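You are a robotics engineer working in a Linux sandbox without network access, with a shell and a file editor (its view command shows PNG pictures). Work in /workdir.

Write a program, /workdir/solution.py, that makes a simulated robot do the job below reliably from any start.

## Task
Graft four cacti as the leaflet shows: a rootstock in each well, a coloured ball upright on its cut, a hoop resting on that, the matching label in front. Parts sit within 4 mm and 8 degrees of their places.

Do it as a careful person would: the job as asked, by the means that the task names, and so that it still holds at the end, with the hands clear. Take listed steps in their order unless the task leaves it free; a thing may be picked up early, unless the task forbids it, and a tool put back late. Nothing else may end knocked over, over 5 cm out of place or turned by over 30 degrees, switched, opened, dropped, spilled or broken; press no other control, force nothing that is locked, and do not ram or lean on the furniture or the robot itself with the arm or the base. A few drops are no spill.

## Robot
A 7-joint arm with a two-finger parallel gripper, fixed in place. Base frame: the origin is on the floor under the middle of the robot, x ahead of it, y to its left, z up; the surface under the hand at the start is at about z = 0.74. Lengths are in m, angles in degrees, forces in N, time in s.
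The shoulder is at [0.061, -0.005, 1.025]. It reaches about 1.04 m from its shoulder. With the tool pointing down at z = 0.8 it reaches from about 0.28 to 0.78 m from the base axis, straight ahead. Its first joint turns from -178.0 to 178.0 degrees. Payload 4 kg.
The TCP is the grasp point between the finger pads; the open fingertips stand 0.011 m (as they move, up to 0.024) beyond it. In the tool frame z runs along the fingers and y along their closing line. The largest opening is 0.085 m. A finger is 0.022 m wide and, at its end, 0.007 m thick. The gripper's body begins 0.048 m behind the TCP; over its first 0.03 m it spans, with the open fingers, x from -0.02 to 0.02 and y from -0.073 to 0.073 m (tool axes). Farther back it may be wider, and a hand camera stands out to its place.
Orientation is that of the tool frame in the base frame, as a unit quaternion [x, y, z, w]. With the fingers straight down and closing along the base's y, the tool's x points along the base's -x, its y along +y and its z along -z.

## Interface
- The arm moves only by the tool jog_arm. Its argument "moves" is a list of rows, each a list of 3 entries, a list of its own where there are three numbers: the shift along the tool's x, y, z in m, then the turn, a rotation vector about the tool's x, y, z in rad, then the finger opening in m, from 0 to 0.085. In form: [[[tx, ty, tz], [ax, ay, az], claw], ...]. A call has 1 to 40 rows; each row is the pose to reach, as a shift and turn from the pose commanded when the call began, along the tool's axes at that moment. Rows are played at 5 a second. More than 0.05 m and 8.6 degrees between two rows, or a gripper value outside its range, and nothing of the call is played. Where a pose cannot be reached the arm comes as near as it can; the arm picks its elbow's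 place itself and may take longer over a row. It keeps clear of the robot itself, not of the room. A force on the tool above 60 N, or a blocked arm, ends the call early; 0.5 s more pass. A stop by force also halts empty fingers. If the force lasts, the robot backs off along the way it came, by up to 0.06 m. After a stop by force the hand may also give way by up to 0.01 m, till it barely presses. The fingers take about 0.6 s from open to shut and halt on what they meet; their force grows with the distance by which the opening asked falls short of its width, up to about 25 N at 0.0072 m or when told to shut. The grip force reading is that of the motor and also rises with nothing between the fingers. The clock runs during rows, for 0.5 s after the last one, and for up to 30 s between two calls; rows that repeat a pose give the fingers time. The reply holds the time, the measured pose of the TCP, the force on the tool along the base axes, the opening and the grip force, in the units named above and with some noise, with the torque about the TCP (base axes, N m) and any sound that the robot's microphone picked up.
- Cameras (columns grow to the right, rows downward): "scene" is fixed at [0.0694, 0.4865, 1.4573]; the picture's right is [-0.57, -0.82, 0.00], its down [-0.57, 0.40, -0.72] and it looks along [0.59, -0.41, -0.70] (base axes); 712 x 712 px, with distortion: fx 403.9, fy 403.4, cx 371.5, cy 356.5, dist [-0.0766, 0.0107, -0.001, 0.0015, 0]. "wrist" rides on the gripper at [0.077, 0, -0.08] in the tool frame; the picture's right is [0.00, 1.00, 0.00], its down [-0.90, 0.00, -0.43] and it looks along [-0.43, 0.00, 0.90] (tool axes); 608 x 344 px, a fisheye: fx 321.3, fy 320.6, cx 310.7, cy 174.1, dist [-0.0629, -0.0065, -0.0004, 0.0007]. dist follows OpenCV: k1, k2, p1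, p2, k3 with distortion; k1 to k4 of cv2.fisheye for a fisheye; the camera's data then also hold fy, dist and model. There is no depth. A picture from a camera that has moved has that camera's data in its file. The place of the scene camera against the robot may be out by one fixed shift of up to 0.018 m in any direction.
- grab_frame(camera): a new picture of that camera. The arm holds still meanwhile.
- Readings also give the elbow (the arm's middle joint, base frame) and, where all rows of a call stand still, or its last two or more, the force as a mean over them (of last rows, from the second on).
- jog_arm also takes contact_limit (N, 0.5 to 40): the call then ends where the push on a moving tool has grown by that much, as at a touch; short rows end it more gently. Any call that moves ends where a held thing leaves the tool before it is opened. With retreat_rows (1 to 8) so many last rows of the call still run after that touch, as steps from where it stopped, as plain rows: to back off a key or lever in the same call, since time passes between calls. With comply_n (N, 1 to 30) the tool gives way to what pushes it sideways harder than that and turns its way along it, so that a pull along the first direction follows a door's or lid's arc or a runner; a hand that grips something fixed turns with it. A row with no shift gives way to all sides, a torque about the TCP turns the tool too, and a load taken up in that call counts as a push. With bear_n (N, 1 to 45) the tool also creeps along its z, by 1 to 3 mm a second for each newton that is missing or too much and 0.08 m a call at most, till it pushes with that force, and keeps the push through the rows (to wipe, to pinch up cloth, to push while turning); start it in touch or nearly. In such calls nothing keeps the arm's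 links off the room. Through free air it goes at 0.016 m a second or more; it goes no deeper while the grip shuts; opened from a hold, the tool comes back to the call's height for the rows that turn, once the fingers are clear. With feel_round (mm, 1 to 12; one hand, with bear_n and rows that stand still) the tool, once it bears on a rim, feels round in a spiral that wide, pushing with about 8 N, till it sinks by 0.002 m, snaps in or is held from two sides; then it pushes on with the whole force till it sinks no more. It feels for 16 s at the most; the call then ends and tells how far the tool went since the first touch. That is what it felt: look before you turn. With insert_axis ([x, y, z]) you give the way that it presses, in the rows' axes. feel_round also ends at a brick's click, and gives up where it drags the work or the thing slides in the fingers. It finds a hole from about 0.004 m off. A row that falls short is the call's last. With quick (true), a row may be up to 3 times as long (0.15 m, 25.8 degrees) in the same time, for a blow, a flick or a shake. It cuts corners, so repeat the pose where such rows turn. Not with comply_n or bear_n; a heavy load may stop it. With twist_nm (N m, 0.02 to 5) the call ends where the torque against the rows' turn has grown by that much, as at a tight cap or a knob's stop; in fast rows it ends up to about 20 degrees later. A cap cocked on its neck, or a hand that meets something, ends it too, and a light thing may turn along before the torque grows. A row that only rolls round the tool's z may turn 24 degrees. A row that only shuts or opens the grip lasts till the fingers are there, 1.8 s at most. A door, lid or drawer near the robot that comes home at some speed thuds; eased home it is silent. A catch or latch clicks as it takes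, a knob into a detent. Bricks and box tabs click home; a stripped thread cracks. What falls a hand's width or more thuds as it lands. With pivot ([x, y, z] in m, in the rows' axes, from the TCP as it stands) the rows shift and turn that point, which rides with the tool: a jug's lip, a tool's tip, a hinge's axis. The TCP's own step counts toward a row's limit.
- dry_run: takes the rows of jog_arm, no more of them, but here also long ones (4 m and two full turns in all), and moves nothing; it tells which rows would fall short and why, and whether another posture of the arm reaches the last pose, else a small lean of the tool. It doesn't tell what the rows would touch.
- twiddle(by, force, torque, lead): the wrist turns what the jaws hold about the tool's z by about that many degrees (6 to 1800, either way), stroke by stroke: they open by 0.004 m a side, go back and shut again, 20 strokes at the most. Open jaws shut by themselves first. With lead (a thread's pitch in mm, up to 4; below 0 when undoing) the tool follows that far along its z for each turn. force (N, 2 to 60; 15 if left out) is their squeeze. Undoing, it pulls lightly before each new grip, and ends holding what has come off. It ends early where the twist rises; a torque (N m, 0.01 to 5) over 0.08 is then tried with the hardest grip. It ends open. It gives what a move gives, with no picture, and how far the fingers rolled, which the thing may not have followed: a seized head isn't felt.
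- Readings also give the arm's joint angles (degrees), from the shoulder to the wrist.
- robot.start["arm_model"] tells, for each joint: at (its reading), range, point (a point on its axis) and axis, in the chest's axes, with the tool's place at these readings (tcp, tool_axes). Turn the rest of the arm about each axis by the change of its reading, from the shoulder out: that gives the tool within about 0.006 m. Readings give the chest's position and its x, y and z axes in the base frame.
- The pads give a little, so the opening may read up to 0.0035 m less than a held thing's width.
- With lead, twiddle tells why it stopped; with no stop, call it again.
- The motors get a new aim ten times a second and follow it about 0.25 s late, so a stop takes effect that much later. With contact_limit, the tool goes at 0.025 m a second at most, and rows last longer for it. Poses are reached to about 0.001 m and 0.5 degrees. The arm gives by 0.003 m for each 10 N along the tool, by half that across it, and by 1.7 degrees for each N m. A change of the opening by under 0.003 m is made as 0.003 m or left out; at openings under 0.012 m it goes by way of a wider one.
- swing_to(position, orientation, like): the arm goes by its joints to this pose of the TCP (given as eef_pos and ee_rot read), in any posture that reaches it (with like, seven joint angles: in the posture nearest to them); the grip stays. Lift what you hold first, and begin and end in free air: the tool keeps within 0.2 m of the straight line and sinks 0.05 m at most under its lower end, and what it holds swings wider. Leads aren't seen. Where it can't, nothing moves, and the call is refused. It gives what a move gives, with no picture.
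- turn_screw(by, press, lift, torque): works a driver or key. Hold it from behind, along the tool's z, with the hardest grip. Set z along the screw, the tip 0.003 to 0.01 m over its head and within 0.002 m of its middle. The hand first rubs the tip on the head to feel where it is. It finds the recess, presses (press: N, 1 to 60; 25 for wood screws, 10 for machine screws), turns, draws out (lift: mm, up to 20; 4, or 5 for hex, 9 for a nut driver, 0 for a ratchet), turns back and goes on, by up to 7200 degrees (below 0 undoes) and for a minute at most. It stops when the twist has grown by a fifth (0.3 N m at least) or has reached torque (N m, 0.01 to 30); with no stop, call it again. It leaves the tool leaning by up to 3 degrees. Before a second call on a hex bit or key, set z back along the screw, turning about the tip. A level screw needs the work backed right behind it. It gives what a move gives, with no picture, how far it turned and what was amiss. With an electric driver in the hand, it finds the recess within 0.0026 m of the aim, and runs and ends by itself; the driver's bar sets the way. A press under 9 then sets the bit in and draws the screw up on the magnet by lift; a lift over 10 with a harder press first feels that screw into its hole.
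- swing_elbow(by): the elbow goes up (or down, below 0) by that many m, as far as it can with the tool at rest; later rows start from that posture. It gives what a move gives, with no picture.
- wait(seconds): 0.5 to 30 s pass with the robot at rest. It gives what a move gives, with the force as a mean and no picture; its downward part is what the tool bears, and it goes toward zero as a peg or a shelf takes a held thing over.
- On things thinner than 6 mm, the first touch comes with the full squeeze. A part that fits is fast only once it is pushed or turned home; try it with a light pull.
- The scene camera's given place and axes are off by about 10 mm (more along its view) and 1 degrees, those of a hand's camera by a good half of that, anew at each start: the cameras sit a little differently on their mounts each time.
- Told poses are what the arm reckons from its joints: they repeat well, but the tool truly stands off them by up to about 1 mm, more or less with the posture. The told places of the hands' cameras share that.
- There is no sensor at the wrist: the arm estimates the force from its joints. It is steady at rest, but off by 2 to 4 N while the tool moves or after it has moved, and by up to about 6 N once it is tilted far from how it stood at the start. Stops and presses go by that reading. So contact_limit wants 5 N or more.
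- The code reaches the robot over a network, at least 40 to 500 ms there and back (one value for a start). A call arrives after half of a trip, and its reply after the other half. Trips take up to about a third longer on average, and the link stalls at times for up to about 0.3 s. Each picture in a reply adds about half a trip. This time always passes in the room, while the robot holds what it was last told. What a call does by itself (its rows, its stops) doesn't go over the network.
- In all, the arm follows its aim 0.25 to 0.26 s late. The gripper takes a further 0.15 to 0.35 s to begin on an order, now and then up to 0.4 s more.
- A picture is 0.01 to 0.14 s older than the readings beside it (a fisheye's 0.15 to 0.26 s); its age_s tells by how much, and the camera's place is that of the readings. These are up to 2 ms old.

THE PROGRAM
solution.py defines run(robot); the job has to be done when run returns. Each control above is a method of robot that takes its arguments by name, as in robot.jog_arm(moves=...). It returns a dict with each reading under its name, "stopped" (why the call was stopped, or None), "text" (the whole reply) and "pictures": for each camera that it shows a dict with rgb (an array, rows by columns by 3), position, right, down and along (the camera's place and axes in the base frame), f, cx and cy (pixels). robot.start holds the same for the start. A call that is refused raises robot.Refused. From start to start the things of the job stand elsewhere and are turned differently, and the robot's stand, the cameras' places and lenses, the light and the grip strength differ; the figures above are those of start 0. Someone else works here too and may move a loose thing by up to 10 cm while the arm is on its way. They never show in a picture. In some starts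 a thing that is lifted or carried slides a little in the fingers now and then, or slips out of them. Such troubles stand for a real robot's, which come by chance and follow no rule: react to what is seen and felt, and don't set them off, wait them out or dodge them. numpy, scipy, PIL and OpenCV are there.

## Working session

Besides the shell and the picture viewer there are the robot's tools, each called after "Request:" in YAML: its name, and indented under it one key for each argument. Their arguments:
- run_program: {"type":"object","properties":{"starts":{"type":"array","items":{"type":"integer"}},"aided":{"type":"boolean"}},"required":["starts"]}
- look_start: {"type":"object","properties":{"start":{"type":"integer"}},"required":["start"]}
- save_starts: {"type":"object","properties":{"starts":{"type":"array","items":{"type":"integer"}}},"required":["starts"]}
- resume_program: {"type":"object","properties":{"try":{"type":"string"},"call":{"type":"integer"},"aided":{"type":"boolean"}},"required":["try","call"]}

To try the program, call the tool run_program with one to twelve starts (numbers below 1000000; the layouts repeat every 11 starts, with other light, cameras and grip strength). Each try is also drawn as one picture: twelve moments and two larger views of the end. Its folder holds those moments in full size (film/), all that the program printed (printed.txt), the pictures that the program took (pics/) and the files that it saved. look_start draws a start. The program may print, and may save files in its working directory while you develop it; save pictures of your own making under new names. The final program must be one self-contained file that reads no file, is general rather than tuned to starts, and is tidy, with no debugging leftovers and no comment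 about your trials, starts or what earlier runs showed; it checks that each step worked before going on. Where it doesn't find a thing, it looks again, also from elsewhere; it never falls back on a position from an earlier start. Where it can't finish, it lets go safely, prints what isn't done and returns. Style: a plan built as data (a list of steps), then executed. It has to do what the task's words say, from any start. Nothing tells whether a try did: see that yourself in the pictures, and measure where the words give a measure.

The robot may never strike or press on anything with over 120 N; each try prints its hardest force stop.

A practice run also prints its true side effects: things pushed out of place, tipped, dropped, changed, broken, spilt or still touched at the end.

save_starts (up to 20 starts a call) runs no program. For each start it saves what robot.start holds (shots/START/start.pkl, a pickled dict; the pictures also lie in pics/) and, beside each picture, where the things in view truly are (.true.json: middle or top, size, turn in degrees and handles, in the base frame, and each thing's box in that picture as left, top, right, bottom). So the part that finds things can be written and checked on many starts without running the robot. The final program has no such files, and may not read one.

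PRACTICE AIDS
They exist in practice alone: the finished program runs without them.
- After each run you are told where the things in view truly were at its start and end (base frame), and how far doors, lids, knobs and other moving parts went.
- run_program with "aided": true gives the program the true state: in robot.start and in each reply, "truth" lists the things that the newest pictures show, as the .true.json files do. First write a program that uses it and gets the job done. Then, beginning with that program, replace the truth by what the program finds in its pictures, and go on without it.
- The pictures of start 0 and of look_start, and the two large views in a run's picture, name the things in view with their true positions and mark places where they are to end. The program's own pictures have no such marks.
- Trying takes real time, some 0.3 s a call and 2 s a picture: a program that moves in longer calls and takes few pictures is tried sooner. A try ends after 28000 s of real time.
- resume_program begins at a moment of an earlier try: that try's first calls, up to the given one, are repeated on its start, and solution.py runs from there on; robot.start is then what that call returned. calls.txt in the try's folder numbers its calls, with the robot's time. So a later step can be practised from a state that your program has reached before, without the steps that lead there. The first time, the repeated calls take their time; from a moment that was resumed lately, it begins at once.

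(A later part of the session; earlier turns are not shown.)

```bash
cd /workdir && cat src/70_*
```

```text
# ---------------------------------------------------------------- the parts

LANE = -0.145  # parts travel along this line, over the bare table in front of the boards
SQUARE = 0.05  # fingers that close along a part's length by less than this can bring it upright
FULL_DEPTH = 0.011
LEVELS = np.array([TABLE, RACK.top, BLOCK.top])
LEVEL_SHIFTS = (0.02, 0.02, 0, 0, 0, 0)
SEATED = (0.003, 0.003, 0.001, 0, 0, 0)
ANY_WAY = (0.01, 0.01, 0.01, 15, 15, 15)


@dataclass(frozen=True)
class Grip:
    """The pose in which a part is taken, its frame in the hand, and the points of both that meet.

    The part is `width` wide there, and the fingers reach `depth` below that point.
    """
    part: object
    pose: Pose
    held: Frame
    point: np.ndarray
    tool_point: np.ndarray
    width: float
    depth: float

    @property
    def grazing(self):
        return self.depth < 0.003

    @property
    def opening(self):
        return min(self.width + 2 * self.part.gap, WIDE_OPEN)

    @property
    def hand(self):
        return hand_points(self.width, (self.opening - self.width) / 2)

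    @property
    def is_square(self):
        return abs(self.held.axes[1, 2]) < SQUARE

    @property
    def doubt(self):
        """The cost of a grip that is shallow, at a poor point, or awkward to bring upright."""
        return (1.1 * max(FULL_DEPTH - 0.002 - self.depth, 0) + self.part.doubt(self.point)
                + 2e-6 * self.is_square * self.upright_tilt ** 2)

    def likeness(self, other):
        """0 for a grip of another kind, 1 for one of the same kind, and 3 if it is all but the same."""
        if other.part != self.part or abs(other.width - self.width) > 0.001:
            return 0
        change = other.pose.frame.within(self.pose.frame)
        return 1 + 2 * (np.linalg.norm(change.place) < 0.012 and np.linalg.norm(change.turning) < 20)

    def setting(self, seat, heading, tilt):
        """The pose that puts the part's foot where it is when it stands at `seat`."""
        foot = -self.part.foot * UP
        return Pose.bringing(self.held.world(foot), seat.world(foot), heading, tilt)

    @property
    def upright_tilt(self):
        """The hand's tilt at which the part is upright."""
        x, _, z = self.held.axes[:, 2]
        return azimuth([-z, -x])

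    def standing(self, seat, spin):
        """The pose that stands the part at `seat`, turned by `spin`."""
        yaw = Pose(np.zeros(3), 0, self.upright_tilt).frame.carrying(self.held).yaw
        return self.setting(seat, seat.yaw + spin - yaw, self.upright_tilt)

    def laying(self, place, direction):
        """The pose that lays the part on the table at `place`, with its top towards `direction`."""
        side = np.sign(self.upright_tilt - self.pose.tilt)
        tilt = self.upright_tilt - side * self.part.lying_lean
        return self.resting(place, Pose(place, direction + 90 - 90 * side, tilt))

    def resting(self, place, pose):
        """The pose, shifted till the part rests on the table at `place`."""
        lying = pose.frame.carrying(self.held)
        lowest = lying.world(self.part.shape.points)[:, 2].min()
        return pose.shifted(place - at_height(lying.world(self.part.middle), lowest))


@dataclass(frozen=True)
class Part:
    """A kind of part, drawn with z up about the point where it is gripped.

    That point is `foot` above its lower end and, when seated, `height` above the board, into
    which the part then reaches by `depth`. It may sag by `slide` in the fingers, which open by
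    `gap` on either side of it and are shut by `squeeze` beyond its width.
    """
    colour: str = ""

    most_lean = 8

    def __str__(self):
        return f"{self.colour} {type(self).__name__.lower()}".strip()

    @property
    def paint(self):
        return COLOURS[self.colour]

    @property
    def probes(self):
        return [(self.paint, np.concatenate([filling(solid) for solid in self.shape.coloured]))]

    @property
    def middle(self):
        return (self.shape.low + self.shape.high) / 2

    @property
    def hover(self):
        return self.depth + self.slide + 0.004

    def seat(self, board, frame, index):
        return frame.nudged([0, board.row[index], board.top + self.height, 0, 0, 0])

    def shows(self, view, frame):
        """The share of the part's core that has its colour in the picture, or 0 if another prevails."""
        points = filling(self.shape.coloured[0]) if self.colour else self.probes[0][1]
        core = frame.world(0.7 * points + 0.3 * points.mean(0))
        own, *rivals = (view.hits(view.painted(paint), core).mean()
                        for paint in (self.probes[0][0], *(COLOURS.values() if self.colour else ())))
        return own * (own >= max(rivals, default=0))

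    def fit(self, views, guess, freedom, others=()):
        """The part's frame from its outline, or None if that is not seen near the guess."""
        frame, support, _ = fit_outline(views, self, guess, freedom, others)
        note('   fit', self, len(views), frame, support, 'moved', (frame.place - guess.place) * 1000, truly(self, frame))  # DEV
        return frame if support > self.least_support else None

    def glimpsed(self, views, frame):
        return any(self.shows(view, frame) >= 0.2 for view in views)

    def sits(self, views, seat, slack, others=()):
        """The part's frame if the views show it at its seat, and else None."""
        frame = self.glimpsed(views, seat) and self.fit(views, seat, SEATED, others)
        return frame if frame and np.linalg.norm(frame.place - seat.place) < self.play + slack else None

    def spot(self, view, block, others):
        """The frames of such parts that the view shows standing on the table, the clearest first."""
        return []

    def make_out(self, views, around, others):
        """The frame of a part that is somewhere near `around` in any attitude, or None."""
        rough = rough_frame(views, self.probes, around, others)
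        seats = [self.seat(board.kind, board.frame, index)
                 for board in views[0].boards for index in range(len(ORDER))]
        guesses = [*(rough.nudged([0, 0, 0, 0, 0, spin]) for spin in (0, 60, 120)),
                   *(seat for seat in seats if apart(seat.place, rough.place) < 0.025)]
        fits = [fit_outline(views, self, guess, ANY_WAY, others) for guess in guesses]
        note('   fits', fits)  # DEV
        return self.fit(views, max(fits, key=lambda fit: fit[2])[0], ANY_WAY, others)

    def scrutinise(self, bench, views, frame):
        """The frame of a part that has been made out, after a closer look if that is needed."""
        return frame

    def confirm(self, view, thing):
        """The thing's frame if a closer view still shows it, and else None."""
        return thing.frame

    def can_stand(self, grip):
        """Can the part be stood up from this grip?"""
        return grip.is_square

    def doubt(self, point):
        """The cost of gripping the part at this point."""
        return 0.0

    def grip(self, frame, point, tool_point, width, heading, tilt, depth=FULL_DEPTH):
        pose = Pose.bringing(tool_point, frame.world(point), heading, tilt)
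        return Grip(self, pose, frame.within(pose.frame), point, tool_point, width, depth)

    def fallen_grips(self, frame):
        """Grips on the part's handles: the points and widths that suit a direction of closing."""
        headings = azimuth(frame.axes[:, 2]) + np.arange(0, 360, 30)
        return [grip for heading in headings
                for handle in self.handles(abs(turn("z", heading)[:, 1] @ frame.axes))
                for tilt in range(-55, 56, 5) for grip in self.holds(frame, *handle, heading, tilt)]

    def corners(self, start, end):
        """The way between two frames, all given in the block's frame."""
        return [(min(x, LANE), y) for x, y, _ in (start.place, end.place)]


class Plant(Part):
    """A round part that stands free on the table."""
    spins = range(0, 360, 15)

    def spot(self, view, block, others):
        paint, points = self.probes[0]
        z, found = TABLE + self.foot, []
        for place in patches(view, view.painted(paint) * view.clear_of(others),
                             z + points[:, 2].mean(), (0.02, 0.02), block):
            frame, support, _ = fit_outline([view], self, Frame.upright(*place[:2], 0, z), LEVEL_SHIFTS)
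            if support > self.least_support + 0.15 and self.shows(view, frame) > 0.4:
                found.append((support, frame))
        return [frame for _, frame in sorted(found, key=lambda pair: -pair[0])]

    def confirm(self, view, thing):
        frame = (thing.stands and self.fit([view], thing.frame, LEVEL_SHIFTS)) or thing.frame
        note('   shows', self.shows(view, frame))  # DEV
        unmoved = apart(frame.place, thing.frame.place) < 0.008
        return frame if unmoved and self.shows(view, frame) > 0.45 else None

    def standing_grips(self, frame):
        return [self.grip(frame, np.zeros(3), pad_point(self.width, tilt, self.slide), self.width,
                          heading, tilt)
                for heading, tilt in product(range(0, 360, 10), self.tilts)]

    def holds(self, frame, point, width, heading, tilt):
        yield self.grip(frame, point, [0, 0, fingertip(width) - 0.6 * self.slide], width, heading, tilt)

    def put_in(self, bench, board, index):
        """Lower the held part on to its seat."""
        arm = bench.arm
        frame = refine_board(bench.look(), board, bench.boards[board], least=3) or bench.boards[board]
        note('  board', (frame.place - bench.boards[board].place) * 1000, truly(self, arm.hand.carrying(arm.load.held)))  # DEV
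        goal = arm.load.setting(self.seat(board, frame, index), arm.pose.heading, arm.pose.tilt)
        arm.move(goal.shifted(self.hover * UP), speed=0.04)
        met = (arm.feel_to(goal.shifted(self.slide * UP), 0.015)
               or arm.feel_to(goal.shifted(-0.007 * UP), 0.005, 5))
        note('  met', met, (arm.hand.place - goal.place) * 1000)  # DEV
        if not met or arm.hand.place[2] > goal.place[2] + self.slide:
            raise Trouble("it does not come to rest on its seat")


class Rootstock(Plant):
    CACTUS = lathe((0.0, 0.017), (0.045, 0.017), sides=12)
    shape = Shape((lathe((-0.045, 0.0198), (0.0, 0.0247)), lathe((-0.003, 0.0247), (0.0, 0.0247))),
                  (CACTUS,))
    paint, least_support = CLAY, 0.35
    probes = [(GREEN, filling(CACTUS * [0.6, 0.6, 0.7] + 0.005 * UP)),
              (CLAY, lathe(*((z, 0.023 + 0.1 * z) for z in (-0.04, -0.027, -0.014, -0.002)), sides=12))]
    foot, height, depth, play, lying_lean = 0.045, 0.019, 0.026, 0.004, 84
    width, slide, gap, squeeze = 0.050, 0.016, 0.008, 0.006
    tilts = (0, 10, 20, 26, 32, 40, -10, -20, -26, -32, -40)

    def handles(self, closing):
        return [(np.zeros(3), self.width)] if closing[2] < SQUARE else []

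    def corners(self, start, end):
        return []


class Ball(Plant):
    CRESTS = lathe(*(0.015 * turn("z", angle)[:2, 0] for angle in range(30, 151, 20)), sides=8)
    SPINES = lathe((-0.0052, 0.0153), (0.0, 0.0163), (0.0052, 0.0153), (0.0102, 0.0122), sides=8)
    shape = Shape((lathe((-0.011, 0.0100), (-0.006, 0.0135), (-0.002, 0.0147), (0.002, 0.0151),
                         (0.006, 0.0145), (0.011, 0.0118), (0.015, 0.0065)),))
    least_support, most_lean = 0.55, 25
    foot, height, depth, play, lying_lean = 0.011, 0.075, 0.0, 0.003, 88
    width, slide, gap, squeeze = 0.030, 0.009, 0.007, 0.005
    tilts = (0, 10, 20, 30, -10, -20, -30)

    def handles(self, closing):
        return [(np.zeros(3), self.width if closing[2] < 0.75 else 0.028)]

    def scrutinise(self, bench, views, frame):
        """Only its spines tell which way up a ball is: the top has one more ring of them."""
        middle = frame.world(self.middle)
        aligned = align_ball(bench.looks_close(middle) or views, middle, self.CRESTS, self.SPINES)
        return aligned.nudged([*-self.middle, 0, 0, 0])


class Peg(Part):
    """A part that stands only in the holes of a board."""
    SEARCH = [(0, 0), *sorted(product(range(-3, 4), range(-2, 3)), key=np.linalg.norm)[:23]]
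    spins = (0, 180)
    squeeze = 0.014

    def holds(self, frame, point, width, heading, tilt):
        """Grips that reach down towards the ground; only their corners get the fingers close to it."""
        heights = frame.world(point)[2] - LEVELS
        for depth in set(np.minimum(0.8 * heights[heights > 0], FULL_DEPTH)):
            grip = self.grip(frame, point, pad_point(width, tilt, depth), width, heading, tilt, depth)
            if abs(tilt) >= 15 or not grip.grazing:
                yield grip

    def flattened(self, frame, face, height, within):
        """The frame, made level if the part all but lies on that face, that high above the ground."""
        normal = frame.axes @ face
        slope = np.degrees(np.cross(normal, UP)) * np.sign(normal[2])
        for level in LEVELS + height:
            if abs(frame.place[2] - level) < 0.003 and np.linalg.norm(slope) < within:
                return Frame(at_height(frame.place, level), rotation(slope) @ frame.axes)
        return frame

    def settle(self, bench, board):
        """With the held part's foot on the board, learn how far it has sagged in the fingers."""
        arm = bench.arm
        frame = arm.hand.carrying(arm.load.held)
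        frame = replace(frame, place=at_height(frame.place, board.top + self.foot))
        note('  settle', (frame.within(arm.hand).place - arm.load.held.place) * 1000)  # DEV
        arm.load = replace(arm.load, held=frame.within(arm.hand))

    def put_in(self, bench, board, index):
        """Feel the held part into its holes."""
        arm = bench.arm
        for attempt, steps in enumerate(self.SEARCH):
            view = bench.look()
            seen = self.remeasure(view, arm.hand, arm.load)
            arm.load = replace(arm.load, held=seen.within(arm.hand))
            frame = refine_board(view, board, bench.boards[board]) or bench.boards[board]
            note('  board', (frame.place - bench.boards[board].place) * 1000, seen, truly(self, seen))  # DEV
            askew = wrapped(2 * (seen.yaw - frame.yaw)) / 2
            heading, tilt = arm.pose.heading - askew * (abs(askew) > 1), arm.load.upright_tilt
            seat = self.seat(board, frame, index).nudged([*0.003 * np.array(steps), 0, 0, 0, 0])
            goal = arm.load.setting(seat, heading, tilt)
            above = goal.shifted((self.depth + 0.005 if attempt else self.hover) * UP)
            arm.move(above.raised_to(max(above.place[2], arm.pose.place[2])), above, speed=0.04)
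            if not arm.feel_to(goal.shifted((self.depth - 0.007) * UP), 0.006):
                break
            note('  !! missed', (arm.hand.place - goal.place) * 1000, arm.reading['wrist_force'])  # DEV
            arm.move(above, speed=0.04)
            if attempt == 0:
                beside = above.shifted(frame.axes @ self.bare_wood(board))
                arm.move(beside, speed=0.04)
                if arm.feel_to(beside.shifted(-(self.slide + 0.012) * UP), 0.006):
                    self.settle(bench, board)
                arm.move(arm.pose.raised_to(above.place[2]), above, speed=0.04)
        else:
            raise Trouble("it does not find its holes")
        met = arm.feel_to(goal.shifted(0.004 * UP), 0.01)
        if not met and self.press:
            arm.feel_to(goal.shifted(-self.press * UP), 0.004, 5)
        note('  met', met, (arm.hand.place - goal.place) * 1000)  # DEV


class Hoop(Peg):
    shape = Shape((rounded(box((-0.0439, 0.0439), (-0.006, 0.006), (-0.0062, 0.004)), 0.0019),),
                  (lathe((-0.013, 0.011), (-0.007, 0.011), sides=12),
                   *(lathe((-0.130, LEG_RADIUS), (0.0, LEG_RADIUS), sides=6) + [x, 0, 0]
                     for x in LEGS)))
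    paint, least_support = BLUE, 0.45
    foot, height, depth, play, lying_lean = 0.130, 0.104, 0.026, 0.010, 90
    width, slide, gap, press = 0.016, 0.022, 0.009, 0.004

    def rolled(self, frame, rolls):
        return [frame.nudged([0, aside, 0, roll, 0, 0]) for roll in rolls for aside in (-0.0005, 0, 0.0005)]

    def make_out(self, views, around, others):
        """The bar is fitted by its outline, and the legs are then sought all round it."""
        frame = rough_frame(views, self.probes, around, others)
        all_round = np.arange(0, 360, 0.7)
        for rolls in ([0], [0], [0], all_round, all_round, np.arange(-5, 5, 0.2)):
            frame, support, _ = fit_outline(views, self, frame, (0.01, 0.01, 0.01, 0, 15, 15), others)
            frame = align_legs(views, self.rolled(frame, rolls), LEGS, (0.014, 0.095),
                               bands=[np.linspace(-1, 1, 5)])
            if abs(frame.axes[2, 0]) < 0.05 and min(abs(frame.place[2] - self.foot - LEVELS)) < 0.003:
                frame = Frame(frame.place, turn("z", frame.yaw))
            note('   fit', self, len(views), frame, support)  # DEV
        return self.flattened(frame, [0, 1, 0], 0.011, 4.5) if support > self.least_support else None

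    def confirm(self, view, thing):
        """The open fingers only just span a fallen hoop's legs, so these are measured once more."""
        if thing.stands:
            return thing.frame
        hoops = [thing.frame.nudged([x, y, 0, 0, spin, 0], -0.06 * UP) for spin in range(-2, 3)
                 for x, y in product(np.linspace(-0.004, 0.004, 33), np.linspace(-0.003, 0.003, 7))]
        aside = thing.frame.local(align_legs([view], hoops, LEGS, (0.02, 0.10)).world(-0.06 * UP))[0]
        return thing.frame.nudged([aside, 0, 0, 0, 0, 0])

    def can_stand(self, grip):
        """Held by its legs, a hoop shifts in the fingers, so the camera has to see its bar."""
        by_legs = grip.point[2] < -0.01
        return grip.width == self.width or (by_legs and grip.is_square and grip.upright_tilt < 0)

    def doubt(self, point):
        x, _, z = point
        return 0.01 * (x != 0) + 6 * (z + 0.058) ** 2

    def remeasure(self, view, hand, grip):
        """Between the pads a hoop can roll about its bar, or swing about the place of a leg grip."""
        frame = hand.carrying(grip.held)
        if grip.width == self.width:
            seen = self.fit([view], frame, (0.01, 0.01, 0, 0, 0, 5)) or frame
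            rolls, legs = np.linspace(-7, 7, 71), [-LEG_X]
        else:
            rolling, pitching, _ = abs(grip.held.axes[1])
            seen = self.fit([view], frame, (0.01, 0.01, 0.005, 0, 5 * pitching, 5)) or frame
            _, y, z = seen.local(hand.world(grip.tool_point))
            legs_show = abs(seen.local(view.place)[1]) > 0.016
            rolls = rolling * azimuth([-z, y]) + legs_show * np.linspace(-3.6, 3.6, 37)
            legs = [x for x in LEGS if x != grip.point[0]]
        return align_legs([view], self.rolled(seen, rolls), legs, (0.014 - grip.point[2] / 2, 0.124))

    def bar_grip(self, frame, tilt):
        """The grip on the bar just in front of the pad."""
        lean = np.radians(tilt)
        ahead = 0.012 + 0.012 * np.tan(lean) + FINGER_HALF / np.cos(lean)
        return self.grip(frame, [-ahead, 0, 0], [0, 0, 0.007], self.width, frame.yaw, tilt)

    def standing_grips(self, frame):
        return [self.bar_grip(frame, tilt) for tilt in range(10, 45, 3)]

    def handles(self, closing):
        """Both legs, one leg, or the bar beside the pad."""
        x, y, z = closing
        downs = (-0.035, -0.05, -0.065, -0.08, -0.095) if z < SQUARE else ()
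        if x > 0.995:
            yield from (([0, 0, down], 2 * (LEG_X + LEG_RADIUS)) for down in downs)
        yield from (([leg, 0, down], 2 * LEG_RADIUS) for leg in LEGS for down in downs)
        if max(y, z) > 0.9:
            yield from (([side, 0, -0.0015], 0.015) for side in (-0.024, 0.024))

    def bare_wood(self, board):
        return [0, -0.04 if board is BLOCK else 0.01, 0]

    def settle(self, bench, board):
        """Let a hoop that is held by its bar level itself on its two feet, and grip it anew."""
        arm = bench.arm
        super().settle(bench, board)
        if arm.load.width == self.width:
            frame, tilt, arm.load = arm.hand.carrying(arm.load.held), arm.load.pose.tilt, None
            arm.set_fingers(0.026)
            seen = self.fit([bench.look()], frame, LEVEL_SHIFTS) or frame
            frame = Frame.upright(*frame.world([frame.local(seen.place)[0], 0, -self.foot])[:2],
                                  frame.yaw, frame.place[2])
            grip = self.bar_grip(frame, tilt)
            arm.move(grip.pose, speed=0.01)
            close_on(bench, grip)

    def corners(self, start, end):
        """An upright hoop leaves and enters the row between the plants or beside the block."""
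        if max(start.lean, end.lean) > self.most_lean:
            return super().corners(start, end)
        (x0, y0, _), (x1, y1, _) = start.place, end.place
        way, limit = np.sign(y1 - y0), BLOCK.half_length + 0.03
        out, back = np.clip([y0 + 0.04 * way, y1 - 0.04 * way], -limit, limit)
        return [(x0, out), (LANE, out), (LANE, back), (x1, back)] if (back - out) * way > 0.05 else []


class Label(Peg):
    shape = Shape((box((-0.001, 0.001), (-0.017, 0.017), (-0.012, 0.012)),
                   box((-0.001, 0.001), (-0.006, 0.006), (-0.051, -0.012))))
    least_support = 0.4
    foot, height, depth, play, lying_lean = 0.052, 0.032, 0.020, 0.004, 90
    slide, gap, press = 0.020, 0.0055, 0.0

    def seat(self, board, frame, index):
        return super().seat(board, frame, index).nudged([board.slot_x, 0, 0, 0, 0, 0])

    def make_out(self, views, around, others):
        frame = super().make_out(views, around, others)
        return frame and self.flattened(frame, [1, 0, 0], 0.001, 8)

    def remeasure(self, view, hand, grip):
        """The camera sees a held label edge on, which tells nothing."""
        return hand.carrying(grip.held)

    def standing_grips(self, frame):
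        """By its faces, with the hand leaning so that it fits between two hoops."""
        return [self.grip(frame, [0, 0.012, -0.008], [0, 0, fingertip(0)], 0.002, frame.yaw - 90, 19)]

    def handles(self, closing):
        """The head or the stake by its faces or its edges, or the whole by its ends."""
        x, y, z = closing
        if z < SQUARE:
            yield from (([0, 0, down], 0.002 if x > 0.8 else y * width)
                        for down, width in ((0.0, 0.034), (-0.035, 0.012)))
        if z > 0.97:
            yield [0, 0, -0.02], 0.063 * z

    def bare_wood(self, board):
        return [-0.008, 0, 0]
```

```bash
cd /workdir && cat src/85_* src/90_*; cat runs/031_start3012/printed.txt; cat runs/031_start3014/printed.txt; ls runs/031_start3012 runs/031_start3012/film
```

```text
# ---------------------------------------------------------------- taking stock

# Hand poses as x, y, z, heading and tilt, in the frame of the block or, for RACK_LOOK, the rack.
BLOCK_LOOKS = [(-0.06, 0.07, 0.95, 0, 22), (-0.06, -0.07, 0.95, 0, 22)]
RACK_LOOK = (-0.085, 0.005, 0.955, 0, 25)
RACK_SEARCH = [(-0.08, -0.33, 0.96, 0, 25), (-0.08, -0.25, 1.02, -30, 20), (-0.08, 0.33, 0.96, 20, 25)]
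PLANT_SEARCH = [(-0.02, 0.29, 0.98, 25, 8), (-0.10, 0.30, 0.98, 100, 0), (0.04, 0.27, 0.97, 60, 10),
                (-0.16, 0.30, 0.98, 40, 0), (-0.14, 0.12, 0.96, 90, 0)]
TABLE_SEARCH = box((-0.16, 0.0, 0.14), (-0.4, -0.2, 0.0, 0.2, 0.42), (TABLE,))
SEARCH_DEPTHS = (0.2, 0.2, 0.3, 0.3)  # colour farther back is taken for the leaflet's pictures


def missing(bench):
    """How many of each kind of part are neither seated nor known to lie anywhere."""
    return Counter(step.part for step in PLAN) - Counter(thing.kind for thing in bench.parts)


def find_rack(bench):
    """Find the rack by the labels and hoops that stand in it."""
    for view in bench.looks(bench.pose(*station) for station in RACK_SEARCH):
        bars = patches(view, view.painted(BLUE), RACK.top + Hoop.height, (0.09, 0.014), bench.block)
        if len(bars) >= len(RACK.row):
            rack = Frame.upright(*np.mean(bars[:len(RACK.row)], 0)[:2], bench.block.yaw)
            view.boards.append(Thing(RACK, rack))
            pairs = racked(view, rack, slack=0.01)
            shifts = [frame.place - thing.frame.place for thing, frame in pairs if thing.kind != Hoop()]
            note('  rack', rack, np.array(shifts) * 1000)  # DEV
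            if len(shifts) >= 2:
                bench.boards[RACK] = replace(rack, place=rack.place + at_height(np.median(shifts, 0), 0))
                bench.loose += [thing for thing, _ in racked(view, bench.boards[RACK])]
                return
    raise Trouble("the rack is not found")


def racked(view, rack, slack=0.002):
    """The things that stand in the rack's places, each with its frame as seen."""
    pegs = dict.fromkeys(step.part for step in PLAN if isinstance(step.part, Peg))
    things = [Thing(part, part.seat(RACK, rack, index)) for part in pegs for index in range(len(RACK.row))]
    return [(thing, frame) for thing in things if (frame := thing.kind.sits([view], thing.frame, slack))]


def find_plants(bench):
    """Find the rootstocks and balls that stand ready on the table."""
    for view in bench.looks(bench.pose(*station) for station in PLANT_SEARCH):
        for part in missing(bench):
            for frame in part.spot(view, bench.block, bench.parts) if isinstance(part, Plant) else []:
                if missing(bench)[part] and all(apart(frame.place, thing.frame.place) > 0.03
                                                for thing in bench.parts):
                    bench.loose.append(Thing(part, frame))
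                    note('  spotted', part, frame, truly(part, frame))  # DEV
        if not any(isinstance(part, Plant) for part in missing(bench)):
            return


def check_block(bench):
    """See which steps are done; returns those whose part shows at its seat but is not found on it."""
    views = list(bench.looks(bench.pose(*station) for station in BLOCK_LOOKS))
    before, bench.seated, doubtful = bench.seated, {}, []
    for step in reversed(PLAN):
        frame = step.part.sits(views, step.seat(bench), 0.0007 * (step in before), bench.seated.values())
        if frame:
            bench.seated[step] = Thing(step.part, frame)
            bench.forget(*(thing for thing in bench.loose if step.is_near(bench, thing, 0.015)))
        elif step.part.glimpsed(views, step.seat(bench)):
            doubtful.append(step)
    return doubtful


def check_rack(bench):
    """See what is left in the rack."""
    def is_racked(thing):
        return isinstance(thing.kind, Peg) and thing.stands and any(
            apart(thing.frame.place, thing.kind.seat(RACK, bench.boards[RACK], index).place) < 0.015
            for index in range(len(RACK.row)))

    for view in bench.looks([bench.pose(*RACK_LOOK, board=RACK)]):
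        bench.boards[RACK] = refine_board(view, RACK, bench.boards[RACK], least=4) or bench.boards[RACK]
        note('  rack', bench.boards[RACK].within(bench.block))  # DEV
        bench.forget(*filter(is_racked, bench.loose))
        bench.loose += [thing for thing, _ in racked(view, bench.boards[RACK])]


def check_plants(bench):
    """Forget the plants that are no longer where they stood."""
    def is_gone(thing, view):
        x, _, z = bench.arm.hand.local(thing.frame.place) - CAMERA
        in_view = view.sees(view.project(thing.frame.place), 30) and azimuth([z, -x]) < 35
        return isinstance(thing.kind, Plant) and in_view and thing.kind.shows(view, thing.frame) < 0.1

    for view in bench.looks([bench.pose(*PLANT_SEARCH[1])]):
        bench.forget(*(thing for thing in bench.loose if is_gone(thing, view)))


def examine(bench, part, place):
    """The part as it stands or lies near a place, seen from all round, or None."""
    for _ in range(2):
        views = bench.looks_round(place)
        frame = part.make_out(views, place, bench.parts) if views else None
        if frame is None or apart(frame.place, place) < 0.05:
            break
        place = frame.place
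    if frame is None or any(thing.distance(frame.place[None]) < 0.001 for thing in bench.parts):
        note('  examined', part, place, None, frame)  # DEV
        return None
    frame = part.scrutinise(bench, views, frame)
    note('  examined', part, place, frame, frame and truly(part, frame))  # DEV
    if frame.lean < part.most_lean:
        yaw = bench.block.yaw + (frame.yaw - bench.block.yaw + 90) % 180 - 90
        foot = frame.world(-part.foot * UP)
        x, y, _ = foot if isinstance(part, Peg) else frame.place
        frame = Frame.upright(x, y, yaw, TABLE + part.foot if foot[2] < TABLE + 0.005 else frame.place[2])
    return Thing(part, frame)


def traces(bench, part, near, depth):
    """Places all over the table, up to a depth behind the block, where a part may be."""
    targets = [at_height(near, TABLE), *bench.block.world(TABLE_SEARCH)]
    for target in sorted(targets, key=lambda target: apart(target, near)):
        cameras = (at_height(target, 1.03) - back * unit(at_height(target, 0))
                   for back in (0.03, 0.1, -0.04, 0.2))
        poses = [pose for camera in cameras if (pose := bench.vantage(target, camera))]
        for view in bench.looks(poses[:1], beyond=0):
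            yield from (frame.place for frame in part.spot(view, bench.block, bench.parts))
            mask = view.painted(part.probes[0][0]) * view.clear_of(bench.parts)
            yield from (place for place in patches(view, mask, RACK.top, (0.012, 0.012), bench.block)
                        if apart(place, target) < 0.2 and bench.block.local(place)[0] < depth)


def search(bench, part, places):
    """A part that has gone astray, or None if it is at none of the places."""
    tried = []
    for place in places:
        if all(apart(place, other) > 0.05 for other in tried):
            tried.append(place)
            thing = examine(bench, part, place)
            if thing or len(tried) > 8:
                return thing
    return None


def take_stock(bench, vain_searches):
    """Learn anew which parts are seated and where the others are."""
    near = bench.arm.pose.place
    doubtful = check_block(bench)
    plants_left = any(isinstance(thing.kind, Plant) for thing in bench.loose)
    if plants_left:
        check_plants(bench)
    if not plants_left or any(isinstance(part, Peg) for part in missing(bench)):
        check_rack(bench)
    covered = Counter(step.part for step in doubtful if step.cover in bench.seated)
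    for part in sorted((missing(bench) - covered).elements(), key=lambda part: -part.foot):
        if vain_searches[part] < len(SEARCH_DEPTHS):
            note('  !! missing', part, [str(step) for step in doubtful])  # DEV
            seats = [step.seat(bench).place for step in doubtful
                     if step.part == part and step not in bench.seated]
            elsewhere = traces(bench, part, near, SEARCH_DEPTHS[vain_searches[part]])
            thing = search(bench, part, chain(seats, elsewhere))
            if thing is None:
                vain_searches[part] += 1
            elif steps := [step for step in PLAN if step.is_near(bench, thing, part.play)]:
                bench.seated[steps[0]] = thing
            else:
                bench.loose.append(thing)


# ---------------------------------------------------------------- the plan

@dataclass(frozen=True)
class Step:
    """A part and the well where it belongs; all steps of a stage come before the next stage."""
    stage: int
    part: Part
    well: int

    def __str__(self):
        return f"the {self.part} at well {self.well + 1}"

    @property
    def cover(self):
        """The step whose hoop comes to rest above this step's part, if there is one."""
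        return Step(3, Hoop(), self.well) if isinstance(self.part, Plant) else None

    def seat(self, bench):
        return self.part.seat(BLOCK, bench.block, self.well)

    def is_near(self, bench, thing, reach):
        """Is the thing this step's part, standing within reach of its seat?"""
        return (thing.kind == self.part and thing.stands
                and np.linalg.norm(thing.frame.place - self.seat(bench).place) < reach)


PLAN = [*(Step(1, Rootstock(), well) for well in reversed(range(len(ORDER)))),
        *(Step(2, Ball(colour), well) for well, colour in enumerate(ORDER)),
        *(Step(3, Hoop(), well) for well in range(len(ORDER))),
        *(Step(4, Label(colour), well) for well, colour in enumerate(ORDER))]
MOST_TRIES = 8


def next_step(bench, tries):
    """The first step that is not done though those before it at its well are, or None."""
    undone = [step for step in PLAN if step not in bench.seated]
    due = [step for step in undone if tries[step] < MOST_TRIES
           and not any(other.well == step.well and other.stage < step.stage for other in undone)]
    ready = [thing.kind for thing in bench.loose if thing.stands]
    return min(due, key=lambda step: (step.stage, tries[step] // 3, step.part not in ready), default=None)


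def make_room(bench, thing):
    """Take off the seated part that most hinders picking up a thing; tells whether there was one."""
    removable = {step: other for step, other in bench.seated.items() if step.stage > 1}
    bare = copy(bench)
    bare.forget(*removable.values())
    way = find_way(bare, thing, *remedies(bench, thing))
    if way is None:
        return False
    grip, _ = way
    hand = np.concatenate([grip.pose.frame.world(grip.hand) + height * UP for height in APPROACH])
    step = min(removable, key=lambda step: removable[step].distance(hand))
    return relocate(bench, bench.seated.get(step.cover, removable[step]), store_berths)


def clear_fallen(bench, tries):
    """Bring the topmost fallen part a move nearer to standing; tells whether anything was moved.

    A part that can't be moved is forgotten now and then, so that it gets a fresh look.
    """
    fallen = [thing for thing in bench.loose if not thing.stands and tries[thing.kind] < 3 * MOST_TRIES]
    for thing in sorted(fallen, key=lambda thing: -thing.frame.place[2]):
        tries[thing.kind] += 1
        if relocate(bench, thing, *remedies(bench, thing)) or make_room(bench, thing):
            return True
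        if tries[thing.kind] % 3 == 0:
            bench.forget(thing)
    return False


def advance(bench, step):
    """Seat the step's part, or take off the hoop that is in its way."""
    if step.cover in bench.seated:
        if relocate(bench, bench.seated[step.cover], store_berths):
            return
        raise Trouble("the hoop above it can't be taken off")

    def berths(bench, grip):
        spins = step.part.spins if isinstance(step.part, Plant) else [0]
        return seat_berths(bench, grip, [(BLOCK, step.well)], spins)

    ready = [thing for thing in bench.loose if thing.kind == step.part and thing.stands]
    ready.sort(key=lambda thing: apart(thing.frame.place, bench.block.place))
    if not any(relocate(bench, thing, berths) for thing in ready):
        raise Trouble("it can't be reached" if ready else "it is not found standing")


def survey(bench):
    """Find the block, the rack and the parts."""
    for _ in range(3):
        try:
            bench.loose = []
            bench.find_block()
            find_rack(bench)
            find_plants(bench)
            return
        except Trouble as trouble:
            note('  TROUBLE', trouble)  # DEV
            print(f"Trouble with looking round: {trouble}.")
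    raise Trouble("the block and the rack are not found")


def execute(bench):
    """Work through the plan, taking stock after each move to see what it has achieved."""
    tries, vain_searches = Counter(), Counter()
    current = not missing(bench)
    for _ in range(len(PLAN) * MOST_TRIES):
        step = None
        try:
            if not current:
                take_stock(bench, vain_searches)
            step, current = next_step(bench, tries), False
            if step is None:
                return
            note('==', step)  # DEV
            if not clear_fallen(bench, tries):
                tries[step] += 1
                advance(bench, step)
        except (Trouble, ValueError, cv2.error) as trouble:
            note('  TROUBLE', trouble, '' if isinstance(trouble, Trouble) else _tb.format_exc())  # DEV
            print(f"Trouble with {step or 'looking round'}: {trouble}.")
            let_go(bench)


def run(robot):
    bench = Bench(robot)
    try:
        survey(bench)
        execute(bench)
    except (Trouble, robot.Refused) as trouble:
        note('  TROUBLE', trouble)  # DEV
        print(f"Can't go on: {trouble}.")
        let_go(bench)
    undone = [str(step) for step in PLAN if step not in bench.seated]
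    print(f"Not done: {', '.join(undone)}." if undone else "All four cacti are grafted.")
Trouble with the rootstock at well 4: it slipped out of the fingers.
Trouble with the rootstock at well 1: it is not found standing.
Trouble with the rootstock at well 1: it is not found standing.
Trouble with the rootstock at well 1: it is not found standing.
Trouble with the rootstock at well 1: it is not found standing.
Trouble with the rootstock at well 1: it is not found standing.
Trouble with the rootstock at well 1: it is not found standing.
Trouble with the rootstock at well 1: it is not found standing.
Trouble with the rootstock at well 1: it is not found standing.
Trouble with the pink ball at well 3: it slipped out of the fingers.
Not done: the rootstock at well 1, the red ball at well 1, the hoop at well 1, the red label at well 1.
Trouble with the hoop at well 3: it slipped out of the fingers.
Trouble with looking round: a pose is out of reach.
While letting go: a pose is out of reach.
Trouble with the orange ball at well 4: it is no longer there.
Trouble with the orange ball at well 4: it is no longer there.
Trouble with the orange ball at well 4: it is no longer there.
Trouble with the orange ball at well 4: it is no longer there.
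Trouble with the orange ball at well 4: it is no longer there.
Trouble with the orange ball at well 4: it is no longer there.
Trouble with the orange ball at well 4: it is no longer there.
Trouble with the orange ball at well 4: it is no longer there.
Trouble with the orange ball at well 4: it is no longer there.
Trouble with the orange ball at well 4: it is no longer there.
Trouble with the orange ball at well 4: it is no longer there.
Trouble with the orange ball at well 4: it is no longer there.
Trouble with the orange ball at well 4: it is no longer there.
Trouble with the orange ball at well 4: it is no longer there.
Trouble with the orange ball at well 4: it is no longer there.
Trouble with the orange ball at well 4: something is in the fingers' way.
Trouble with the orange ball at well 4: it is no longer there.
Trouble with the orange ball at well 4: it is no longer there.
Trouble with the orange ball at well 4: it is no longer there.
Trouble with the orange ball at well 4: it is no longer there.
Trouble with the orange ball at well 4: it is no longer there.
Trouble with the orange ball at well 4: it is no longer there.
Trouble with the orange ball at well 4: it is no longer there.
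Trouble with the orange ball at well 4: it is no longer there.
Trouble with the orange ball at well 4: a pose is out of reach.
While letting go: a pose is out of reach.
Trouble with the pink ball at well 3: it is not found standing.
Trouble with the pink ball at well 3: it is not found standing.
Trouble with the pink ball at well 3: it is not found standing.
Trouble with the pink ball at well 3: it is not found standing.
Trouble with the pink ball at well 3: it is not found standing.
Trouble with the pink ball at well 3: it is not found standing.
Trouble with the pink ball at well 3: it is not found standing.
Not done: the pink ball at well 3, the hoop at well 3, the pink label at well 3.
runs/031_start3012:
calls.txt
film
film.png
pics
printed.txt
solution.py

runs/031_start3012/film:
00_0s.png
01_47s.png
02_100s.png
03_159s.png
04_226s.png
05_323s.png
06_497s.png
07_687s.png
08_858s.png
09_1010s.png
10_1248s.png
11_1412s.png
```

View /workdir/runs/031_start3012/film.png

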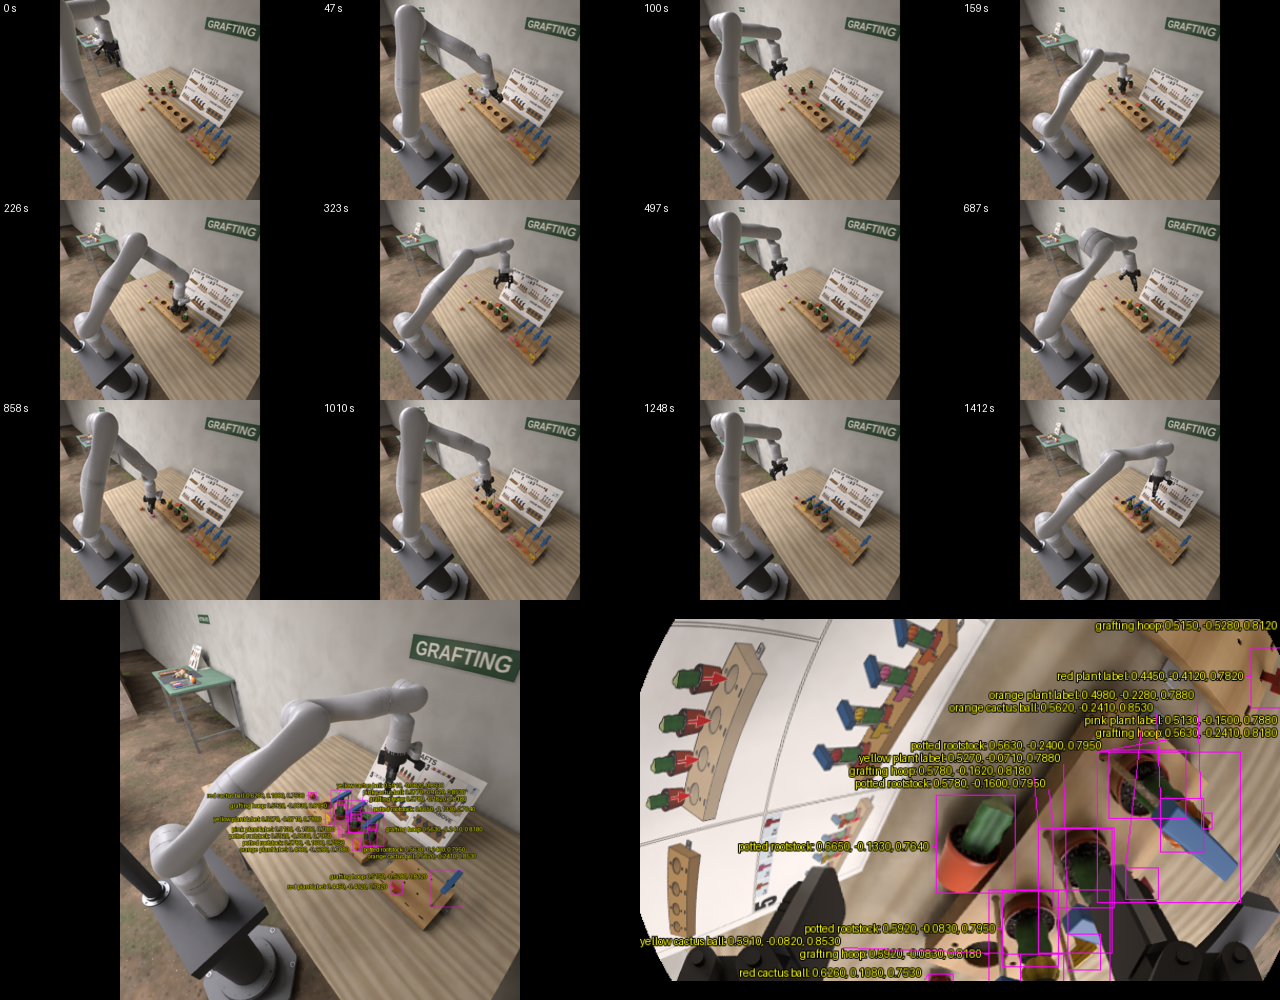

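View /workdir/runs/031_start3014/film.png

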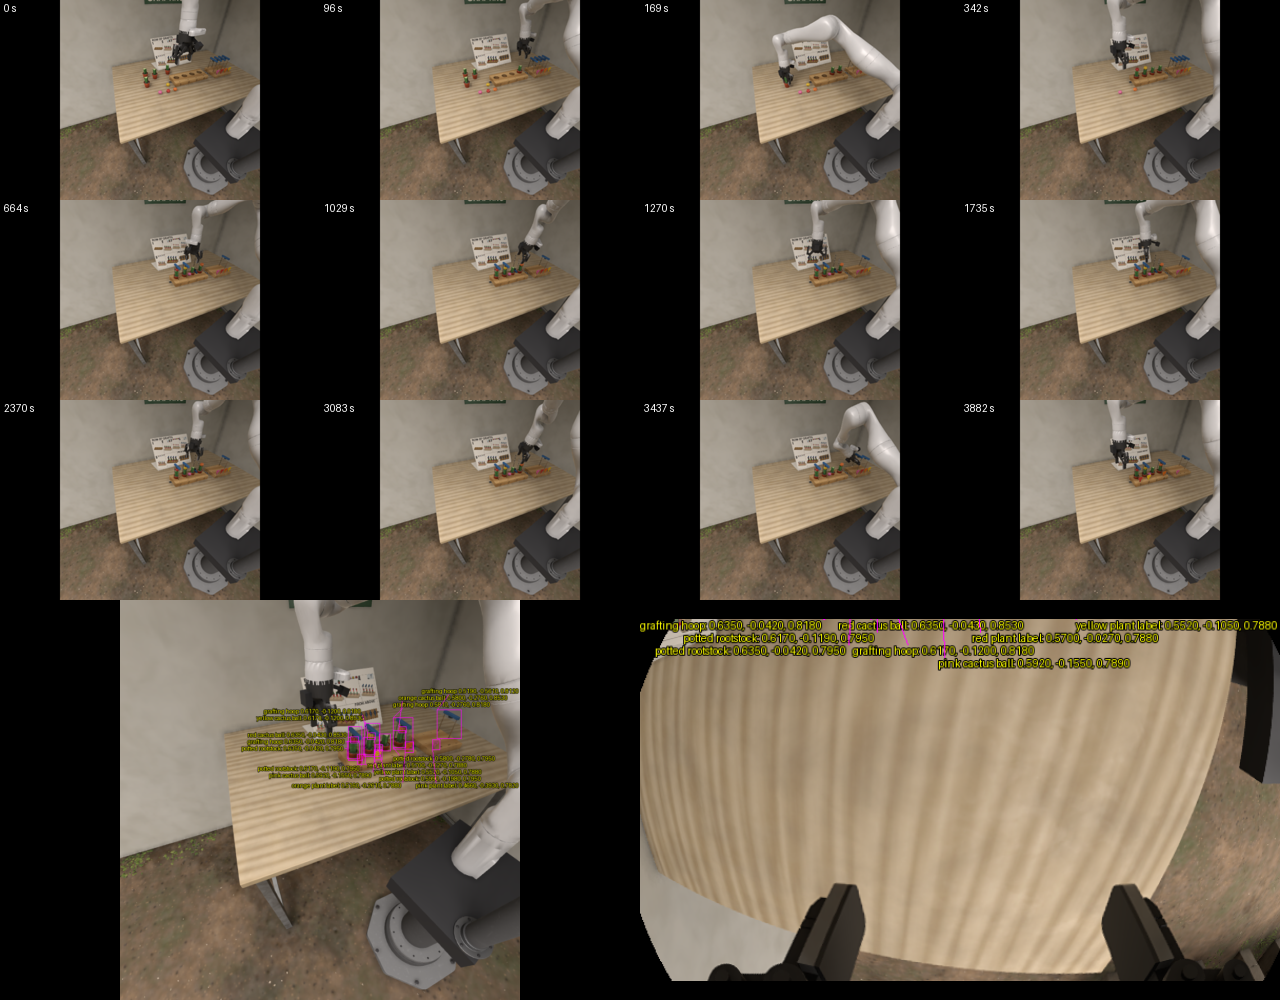

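```bash
cd /workdir && cat dev/build.sh dev/inj.sh; cat dev/story.py dev/exam.py dev/fake.py; ls dev; ls runs/031_start3012/pics | wc -l; head -30 runs/031_start3012/calls.txt
```

```text
#!/bin/sh
# dev build: all sources + hook (+ optional extra files before the hook)
cd /workdir && cat src/*.py "$@" dev/hook.py > solution.py && python3 -c "import solution"
#!/bin/sh
# inj.sh pot ball hoop label most
cd /workdir && echo "RATE_POT,RATE_BALL,RATE_HOOP,RATE_LABEL,MOST_DROPS=$1,$2,$3,$4,$5" > /tmp/rates.py && dev/build.sh /tmp/rates.py dev/inject.py
import sys,re,numpy as np
txt=open('/workdir/runs/%s/out.txt'%sys.argv[1]).read(); lo,hi=(map(int,sys.argv[2:4]) if len(sys.argv)>2 else (0,1e9))
x,y,a=map(float,re.search(r'calib .* F\((\S+) (\S+) \S+ y(\S+)',txt).groups()); c,s=np.cos(np.radians(a)),np.sin(np.radians(a))
def loc(m):
    X,Y,Z,h,t=map(float,m.groups()[1:]); X-=x; Y-=y
    return '%s(%.0f %.0f %.0f %.0f° %.0f°)'%(m.group(1),(c*X+s*Y)*1e3,(c*Y-s*X)*1e3,(Z-.74)*1e3,(h-a+180)%360-180,t)
pic=0; last=None; n=0
for l in txt.split('\n'):
    m=re.search(r'\[pic (\d+)',l)
    if m: pic=int(m.group(1))
    if lo<=pic<=hi and re.search(r'^==|relocate|examined|TROUBLE|DROP|no way|missing|missed|cramped|Error',l) and 'slipped' not in l or 'left the tool' in l and lo<=pic<=hi:
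        l=re.sub(r'([FP])\((\S+) (\S+) (\S+) [yh](\S+) [lt](\S+)\)',loc,l.strip()); l=re.sub(r'examined (.*?) \[.*?\]',r'ex \1',l); l=re.sub(r'TRUE-est \[(.*?)\] yaw \S+',lambda m:'e%.0f'%np.linalg.norm(list(map(float,m.group(1).split()))),l)
        l=l.replace('relocate ','> ').replace('_berths','').replace('!! ','').replace('the ','').replace('TROUBLE ','!')
        if 'missed' in l: l='miss'
        if 'left tool' in l: l='LEFT'
        print(('\n%d '%pic if l.startswith('==') else '; ')+l,end='')
print()
# replay the examine() calls of runs
exec(open('/workdir/dev/lib.py').read())
import re
def cases(run):
    out=[]; ps=[]
    for l in open('/workdir/runs/%s/out.txt'%run):
        m=re.search(r'\[pic (\d+)',l)
        if m: ps.append(int(m.group(1)))
        m=re.search(r'   fit (\w+ )?\w+ (\d) F',l)
        if m: n=int(m.group(2))
        m=re.search(r'examined (?:(\w+) )?(\w+) \[(.*?)\]',l)
        if m: out.append((globals()[m.group(2).title()](m.group(1) or ''),np.array(m.group(3).split(),float),ps[-max(n,4):]))
    return out
def job(run,key,draw=True):
    cv2.setNumThreads(1); VERB[0]=False
    L,P=pics(run); m,b,bal=recal(P); out=[]
    for part,place,ps in cases(run):
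        if key not in str(part)+'@%d'%ps[-1]: continue
        Q=[p for p in P if p['i'] in ps]; V=[View(p['pic'],m,bal,boards(b)) for p in Q]
        T=[t for p in Q for t in p['truth'] if kind_of(t)==part and apart(np.array(t['centre']),place)<0.13]
        t=min(T,key=lambda t:apart(np.array(t['centre']),place)-(t['tilt']>5)) if T else None
        O=true_things(Q,b,t); VERB[0]='@' in key; f=part.make_out(V,place,O); VERB[0]=False
        msg='%s@%d %s '%(run,ps[-1],part)
        if f: msg+='sup %.2f lean %.0f '%(fit_outline(V,part,f,SEATED,O)[1],f.lean)
        else: msg+='NONE '
        if t: msg+='| true at %s tilt %s '%(b.local(t['centre']).round(3),t['tilt'])
        if t and f: msg+='err %s'%((np.array(t['centre'])-f.world([0,0,MID[type(part).__name__]]))*1000).round(1)
        g=f or Frame(np.array(t['centre']) if t else place,np.eye(3))
        half=dict(Ball=30,Label=50,Rootstock=75,Hoop=150)[type(part).__name__]
        out.append((msg,[show(v,part,[g],half,150//half,O) for v in V[:4]]))
    return out
if __name__=='__main__':
    runs=sorted(os.path.basename(d) for a in sys.argv[2:] for d in glob.glob('/workdir/runs/'+a+('' if 'start' in a else '_*')))
    import multiprocessing as mp
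    with mp.Pool(2) as pool: R=sum(pool.starmap(job,[(r,sys.argv[1]) for r in runs]),[])
    for msg,_ in R: print(msg)
    if R: mont(sum([i for _,i in R[-4:]],[]),'/workdir/v/m1.png',4,1)
# offline planning bench with a perfect fake robot
LAY=pickle.load(open('/workdir/dev/layouts.pkl','rb'))
class FakeRobot:
    Refused=RuntimeError
    def __init__(s,start): s.start=start
def kind_of(t):
    n=t['name']; c=n.split()[0]
    return Rootstock() if 'root' in n else Hoop() if 'hoop' in n else Ball(c) if 'ball' in n else Label(c)
def fake_bench(s,done=0):
    p,yaw,T,start=LAY[s]; b=Bench(FakeRobot(start)); b.boards[BLOCK]=Frame.upright(*p[:2],yaw); b.boards[RACK]=b.block.nudged([.0048,-.335,0,0,0,0])
    for t in T:
        k=kind_of(t); z={Rootstock:.785,Ball:.751,Hoop:.874,Label:.802}[type(k)]
        b.loose.append(Thing(k,Frame.upright(*t['centre'][:2],yaw,z)))
    for st in PLAN[:done]:
        t=min((t for t in b.loose if t.kind==st.part),key=lambda t:apart(t.frame.place,b.block.place)); b.loose.remove(t)
        b.seated[st]=Thing(st.part,st.part.seat(BLOCK,b.block,st.well))
    b.log=[]
    def move(*goals,speed=.2,beyond=25):
        fr,last=b.arm.path(b.arm.pose,goals,speed,beyond); h=b.arm.pose.heading
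        for g in goals:
            g=b.arm.wound(g,h,beyond); b.log.append(((np.linalg.norm(b.arm.wrist(g).place),b.arm.reaches(g)),g.heading-h)); h=g.heading
        b.arm.pose=last
    b.arm.move=move
    return b
def pick(b,thing,grip): b.arm.pose=b.arm.wound(grip.pose,0); b.arm.load=grip; b.grip=grip; b.log=[]
def deliver(b,berth):
    arm,part,held=b.arm,b.arm.load.part,b.arm.load.held; b.berth=berth
    start,end=(pose.frame.carrying(held).within(b.block) for pose in (arm.pose,berth.pose))
    b.carry(berth.pose.shifted(part.hover*UP),part.corners(start,end))
NOTES=[]
def note(*a): NOTES.append(a)
ballcases.py
balls.pkl
ballshow.py
balltest.py
base.py
build.sh
cal.pkl
cam.py
collect.py
cover.py
crop.py
det.py
drops.py
ed.py
exam.py
exams.py
fake.py
fallplan.py
final.py
fitstats.py
graze.py
heldtest.py
hook.py
hoopcases.py
hoops.pkl
hooptest.py
hues.py
inj.sh
inject.py
ins.py
joints.py
judge.py
layouts.pkl
legcases.py
legs.pkl
legtest.py
lib.py
lm.py
m1.py
m2.py
measure.py
mont.py
p_view.py
plan.py
pots.py
rays.txt
rib_axis.txt
seats.py
slides.py
story.py
sum.py
t1.py
tip.py
tmp.py
tmp2.py
touch.py
track.py
where.py
374
1 0.1 s grab_frame
2 16.6 s swing_to
3 17.8 s jog_arm
4 18.1 s grab_frame
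5 20.9 s jog_arm
6 21.1 s grab_frame
7 24.8 s jog_arm
8 25.1 s grab_frame
9 29.2 s jog_arm
10 29.4 s grab_frame
11 33.6 s jog_arm
12 35.8 s swing_elbow
13 36.0 s grab_frame
14 41.7 s jog_arm
15 42.0 s grab_frame
16 46.5 s jog_arm
17 46.8 s grab_frame
18 48.8 s jog_arm
19 51.9 s jog_arm
20 52.2 s grab_frame
21 57.4 s jog_arm
22 57.7 s grab_frame
23 61.8 s jog_arm
24 62.0 s grab_frame
25 67.1 s jog_arm
26 67.4 s grab_frame
27 68.7 s jog_arm
28 73.3 s jog_arm
29 76.0 s jog_arm
30 76.3 s grab_frame
```

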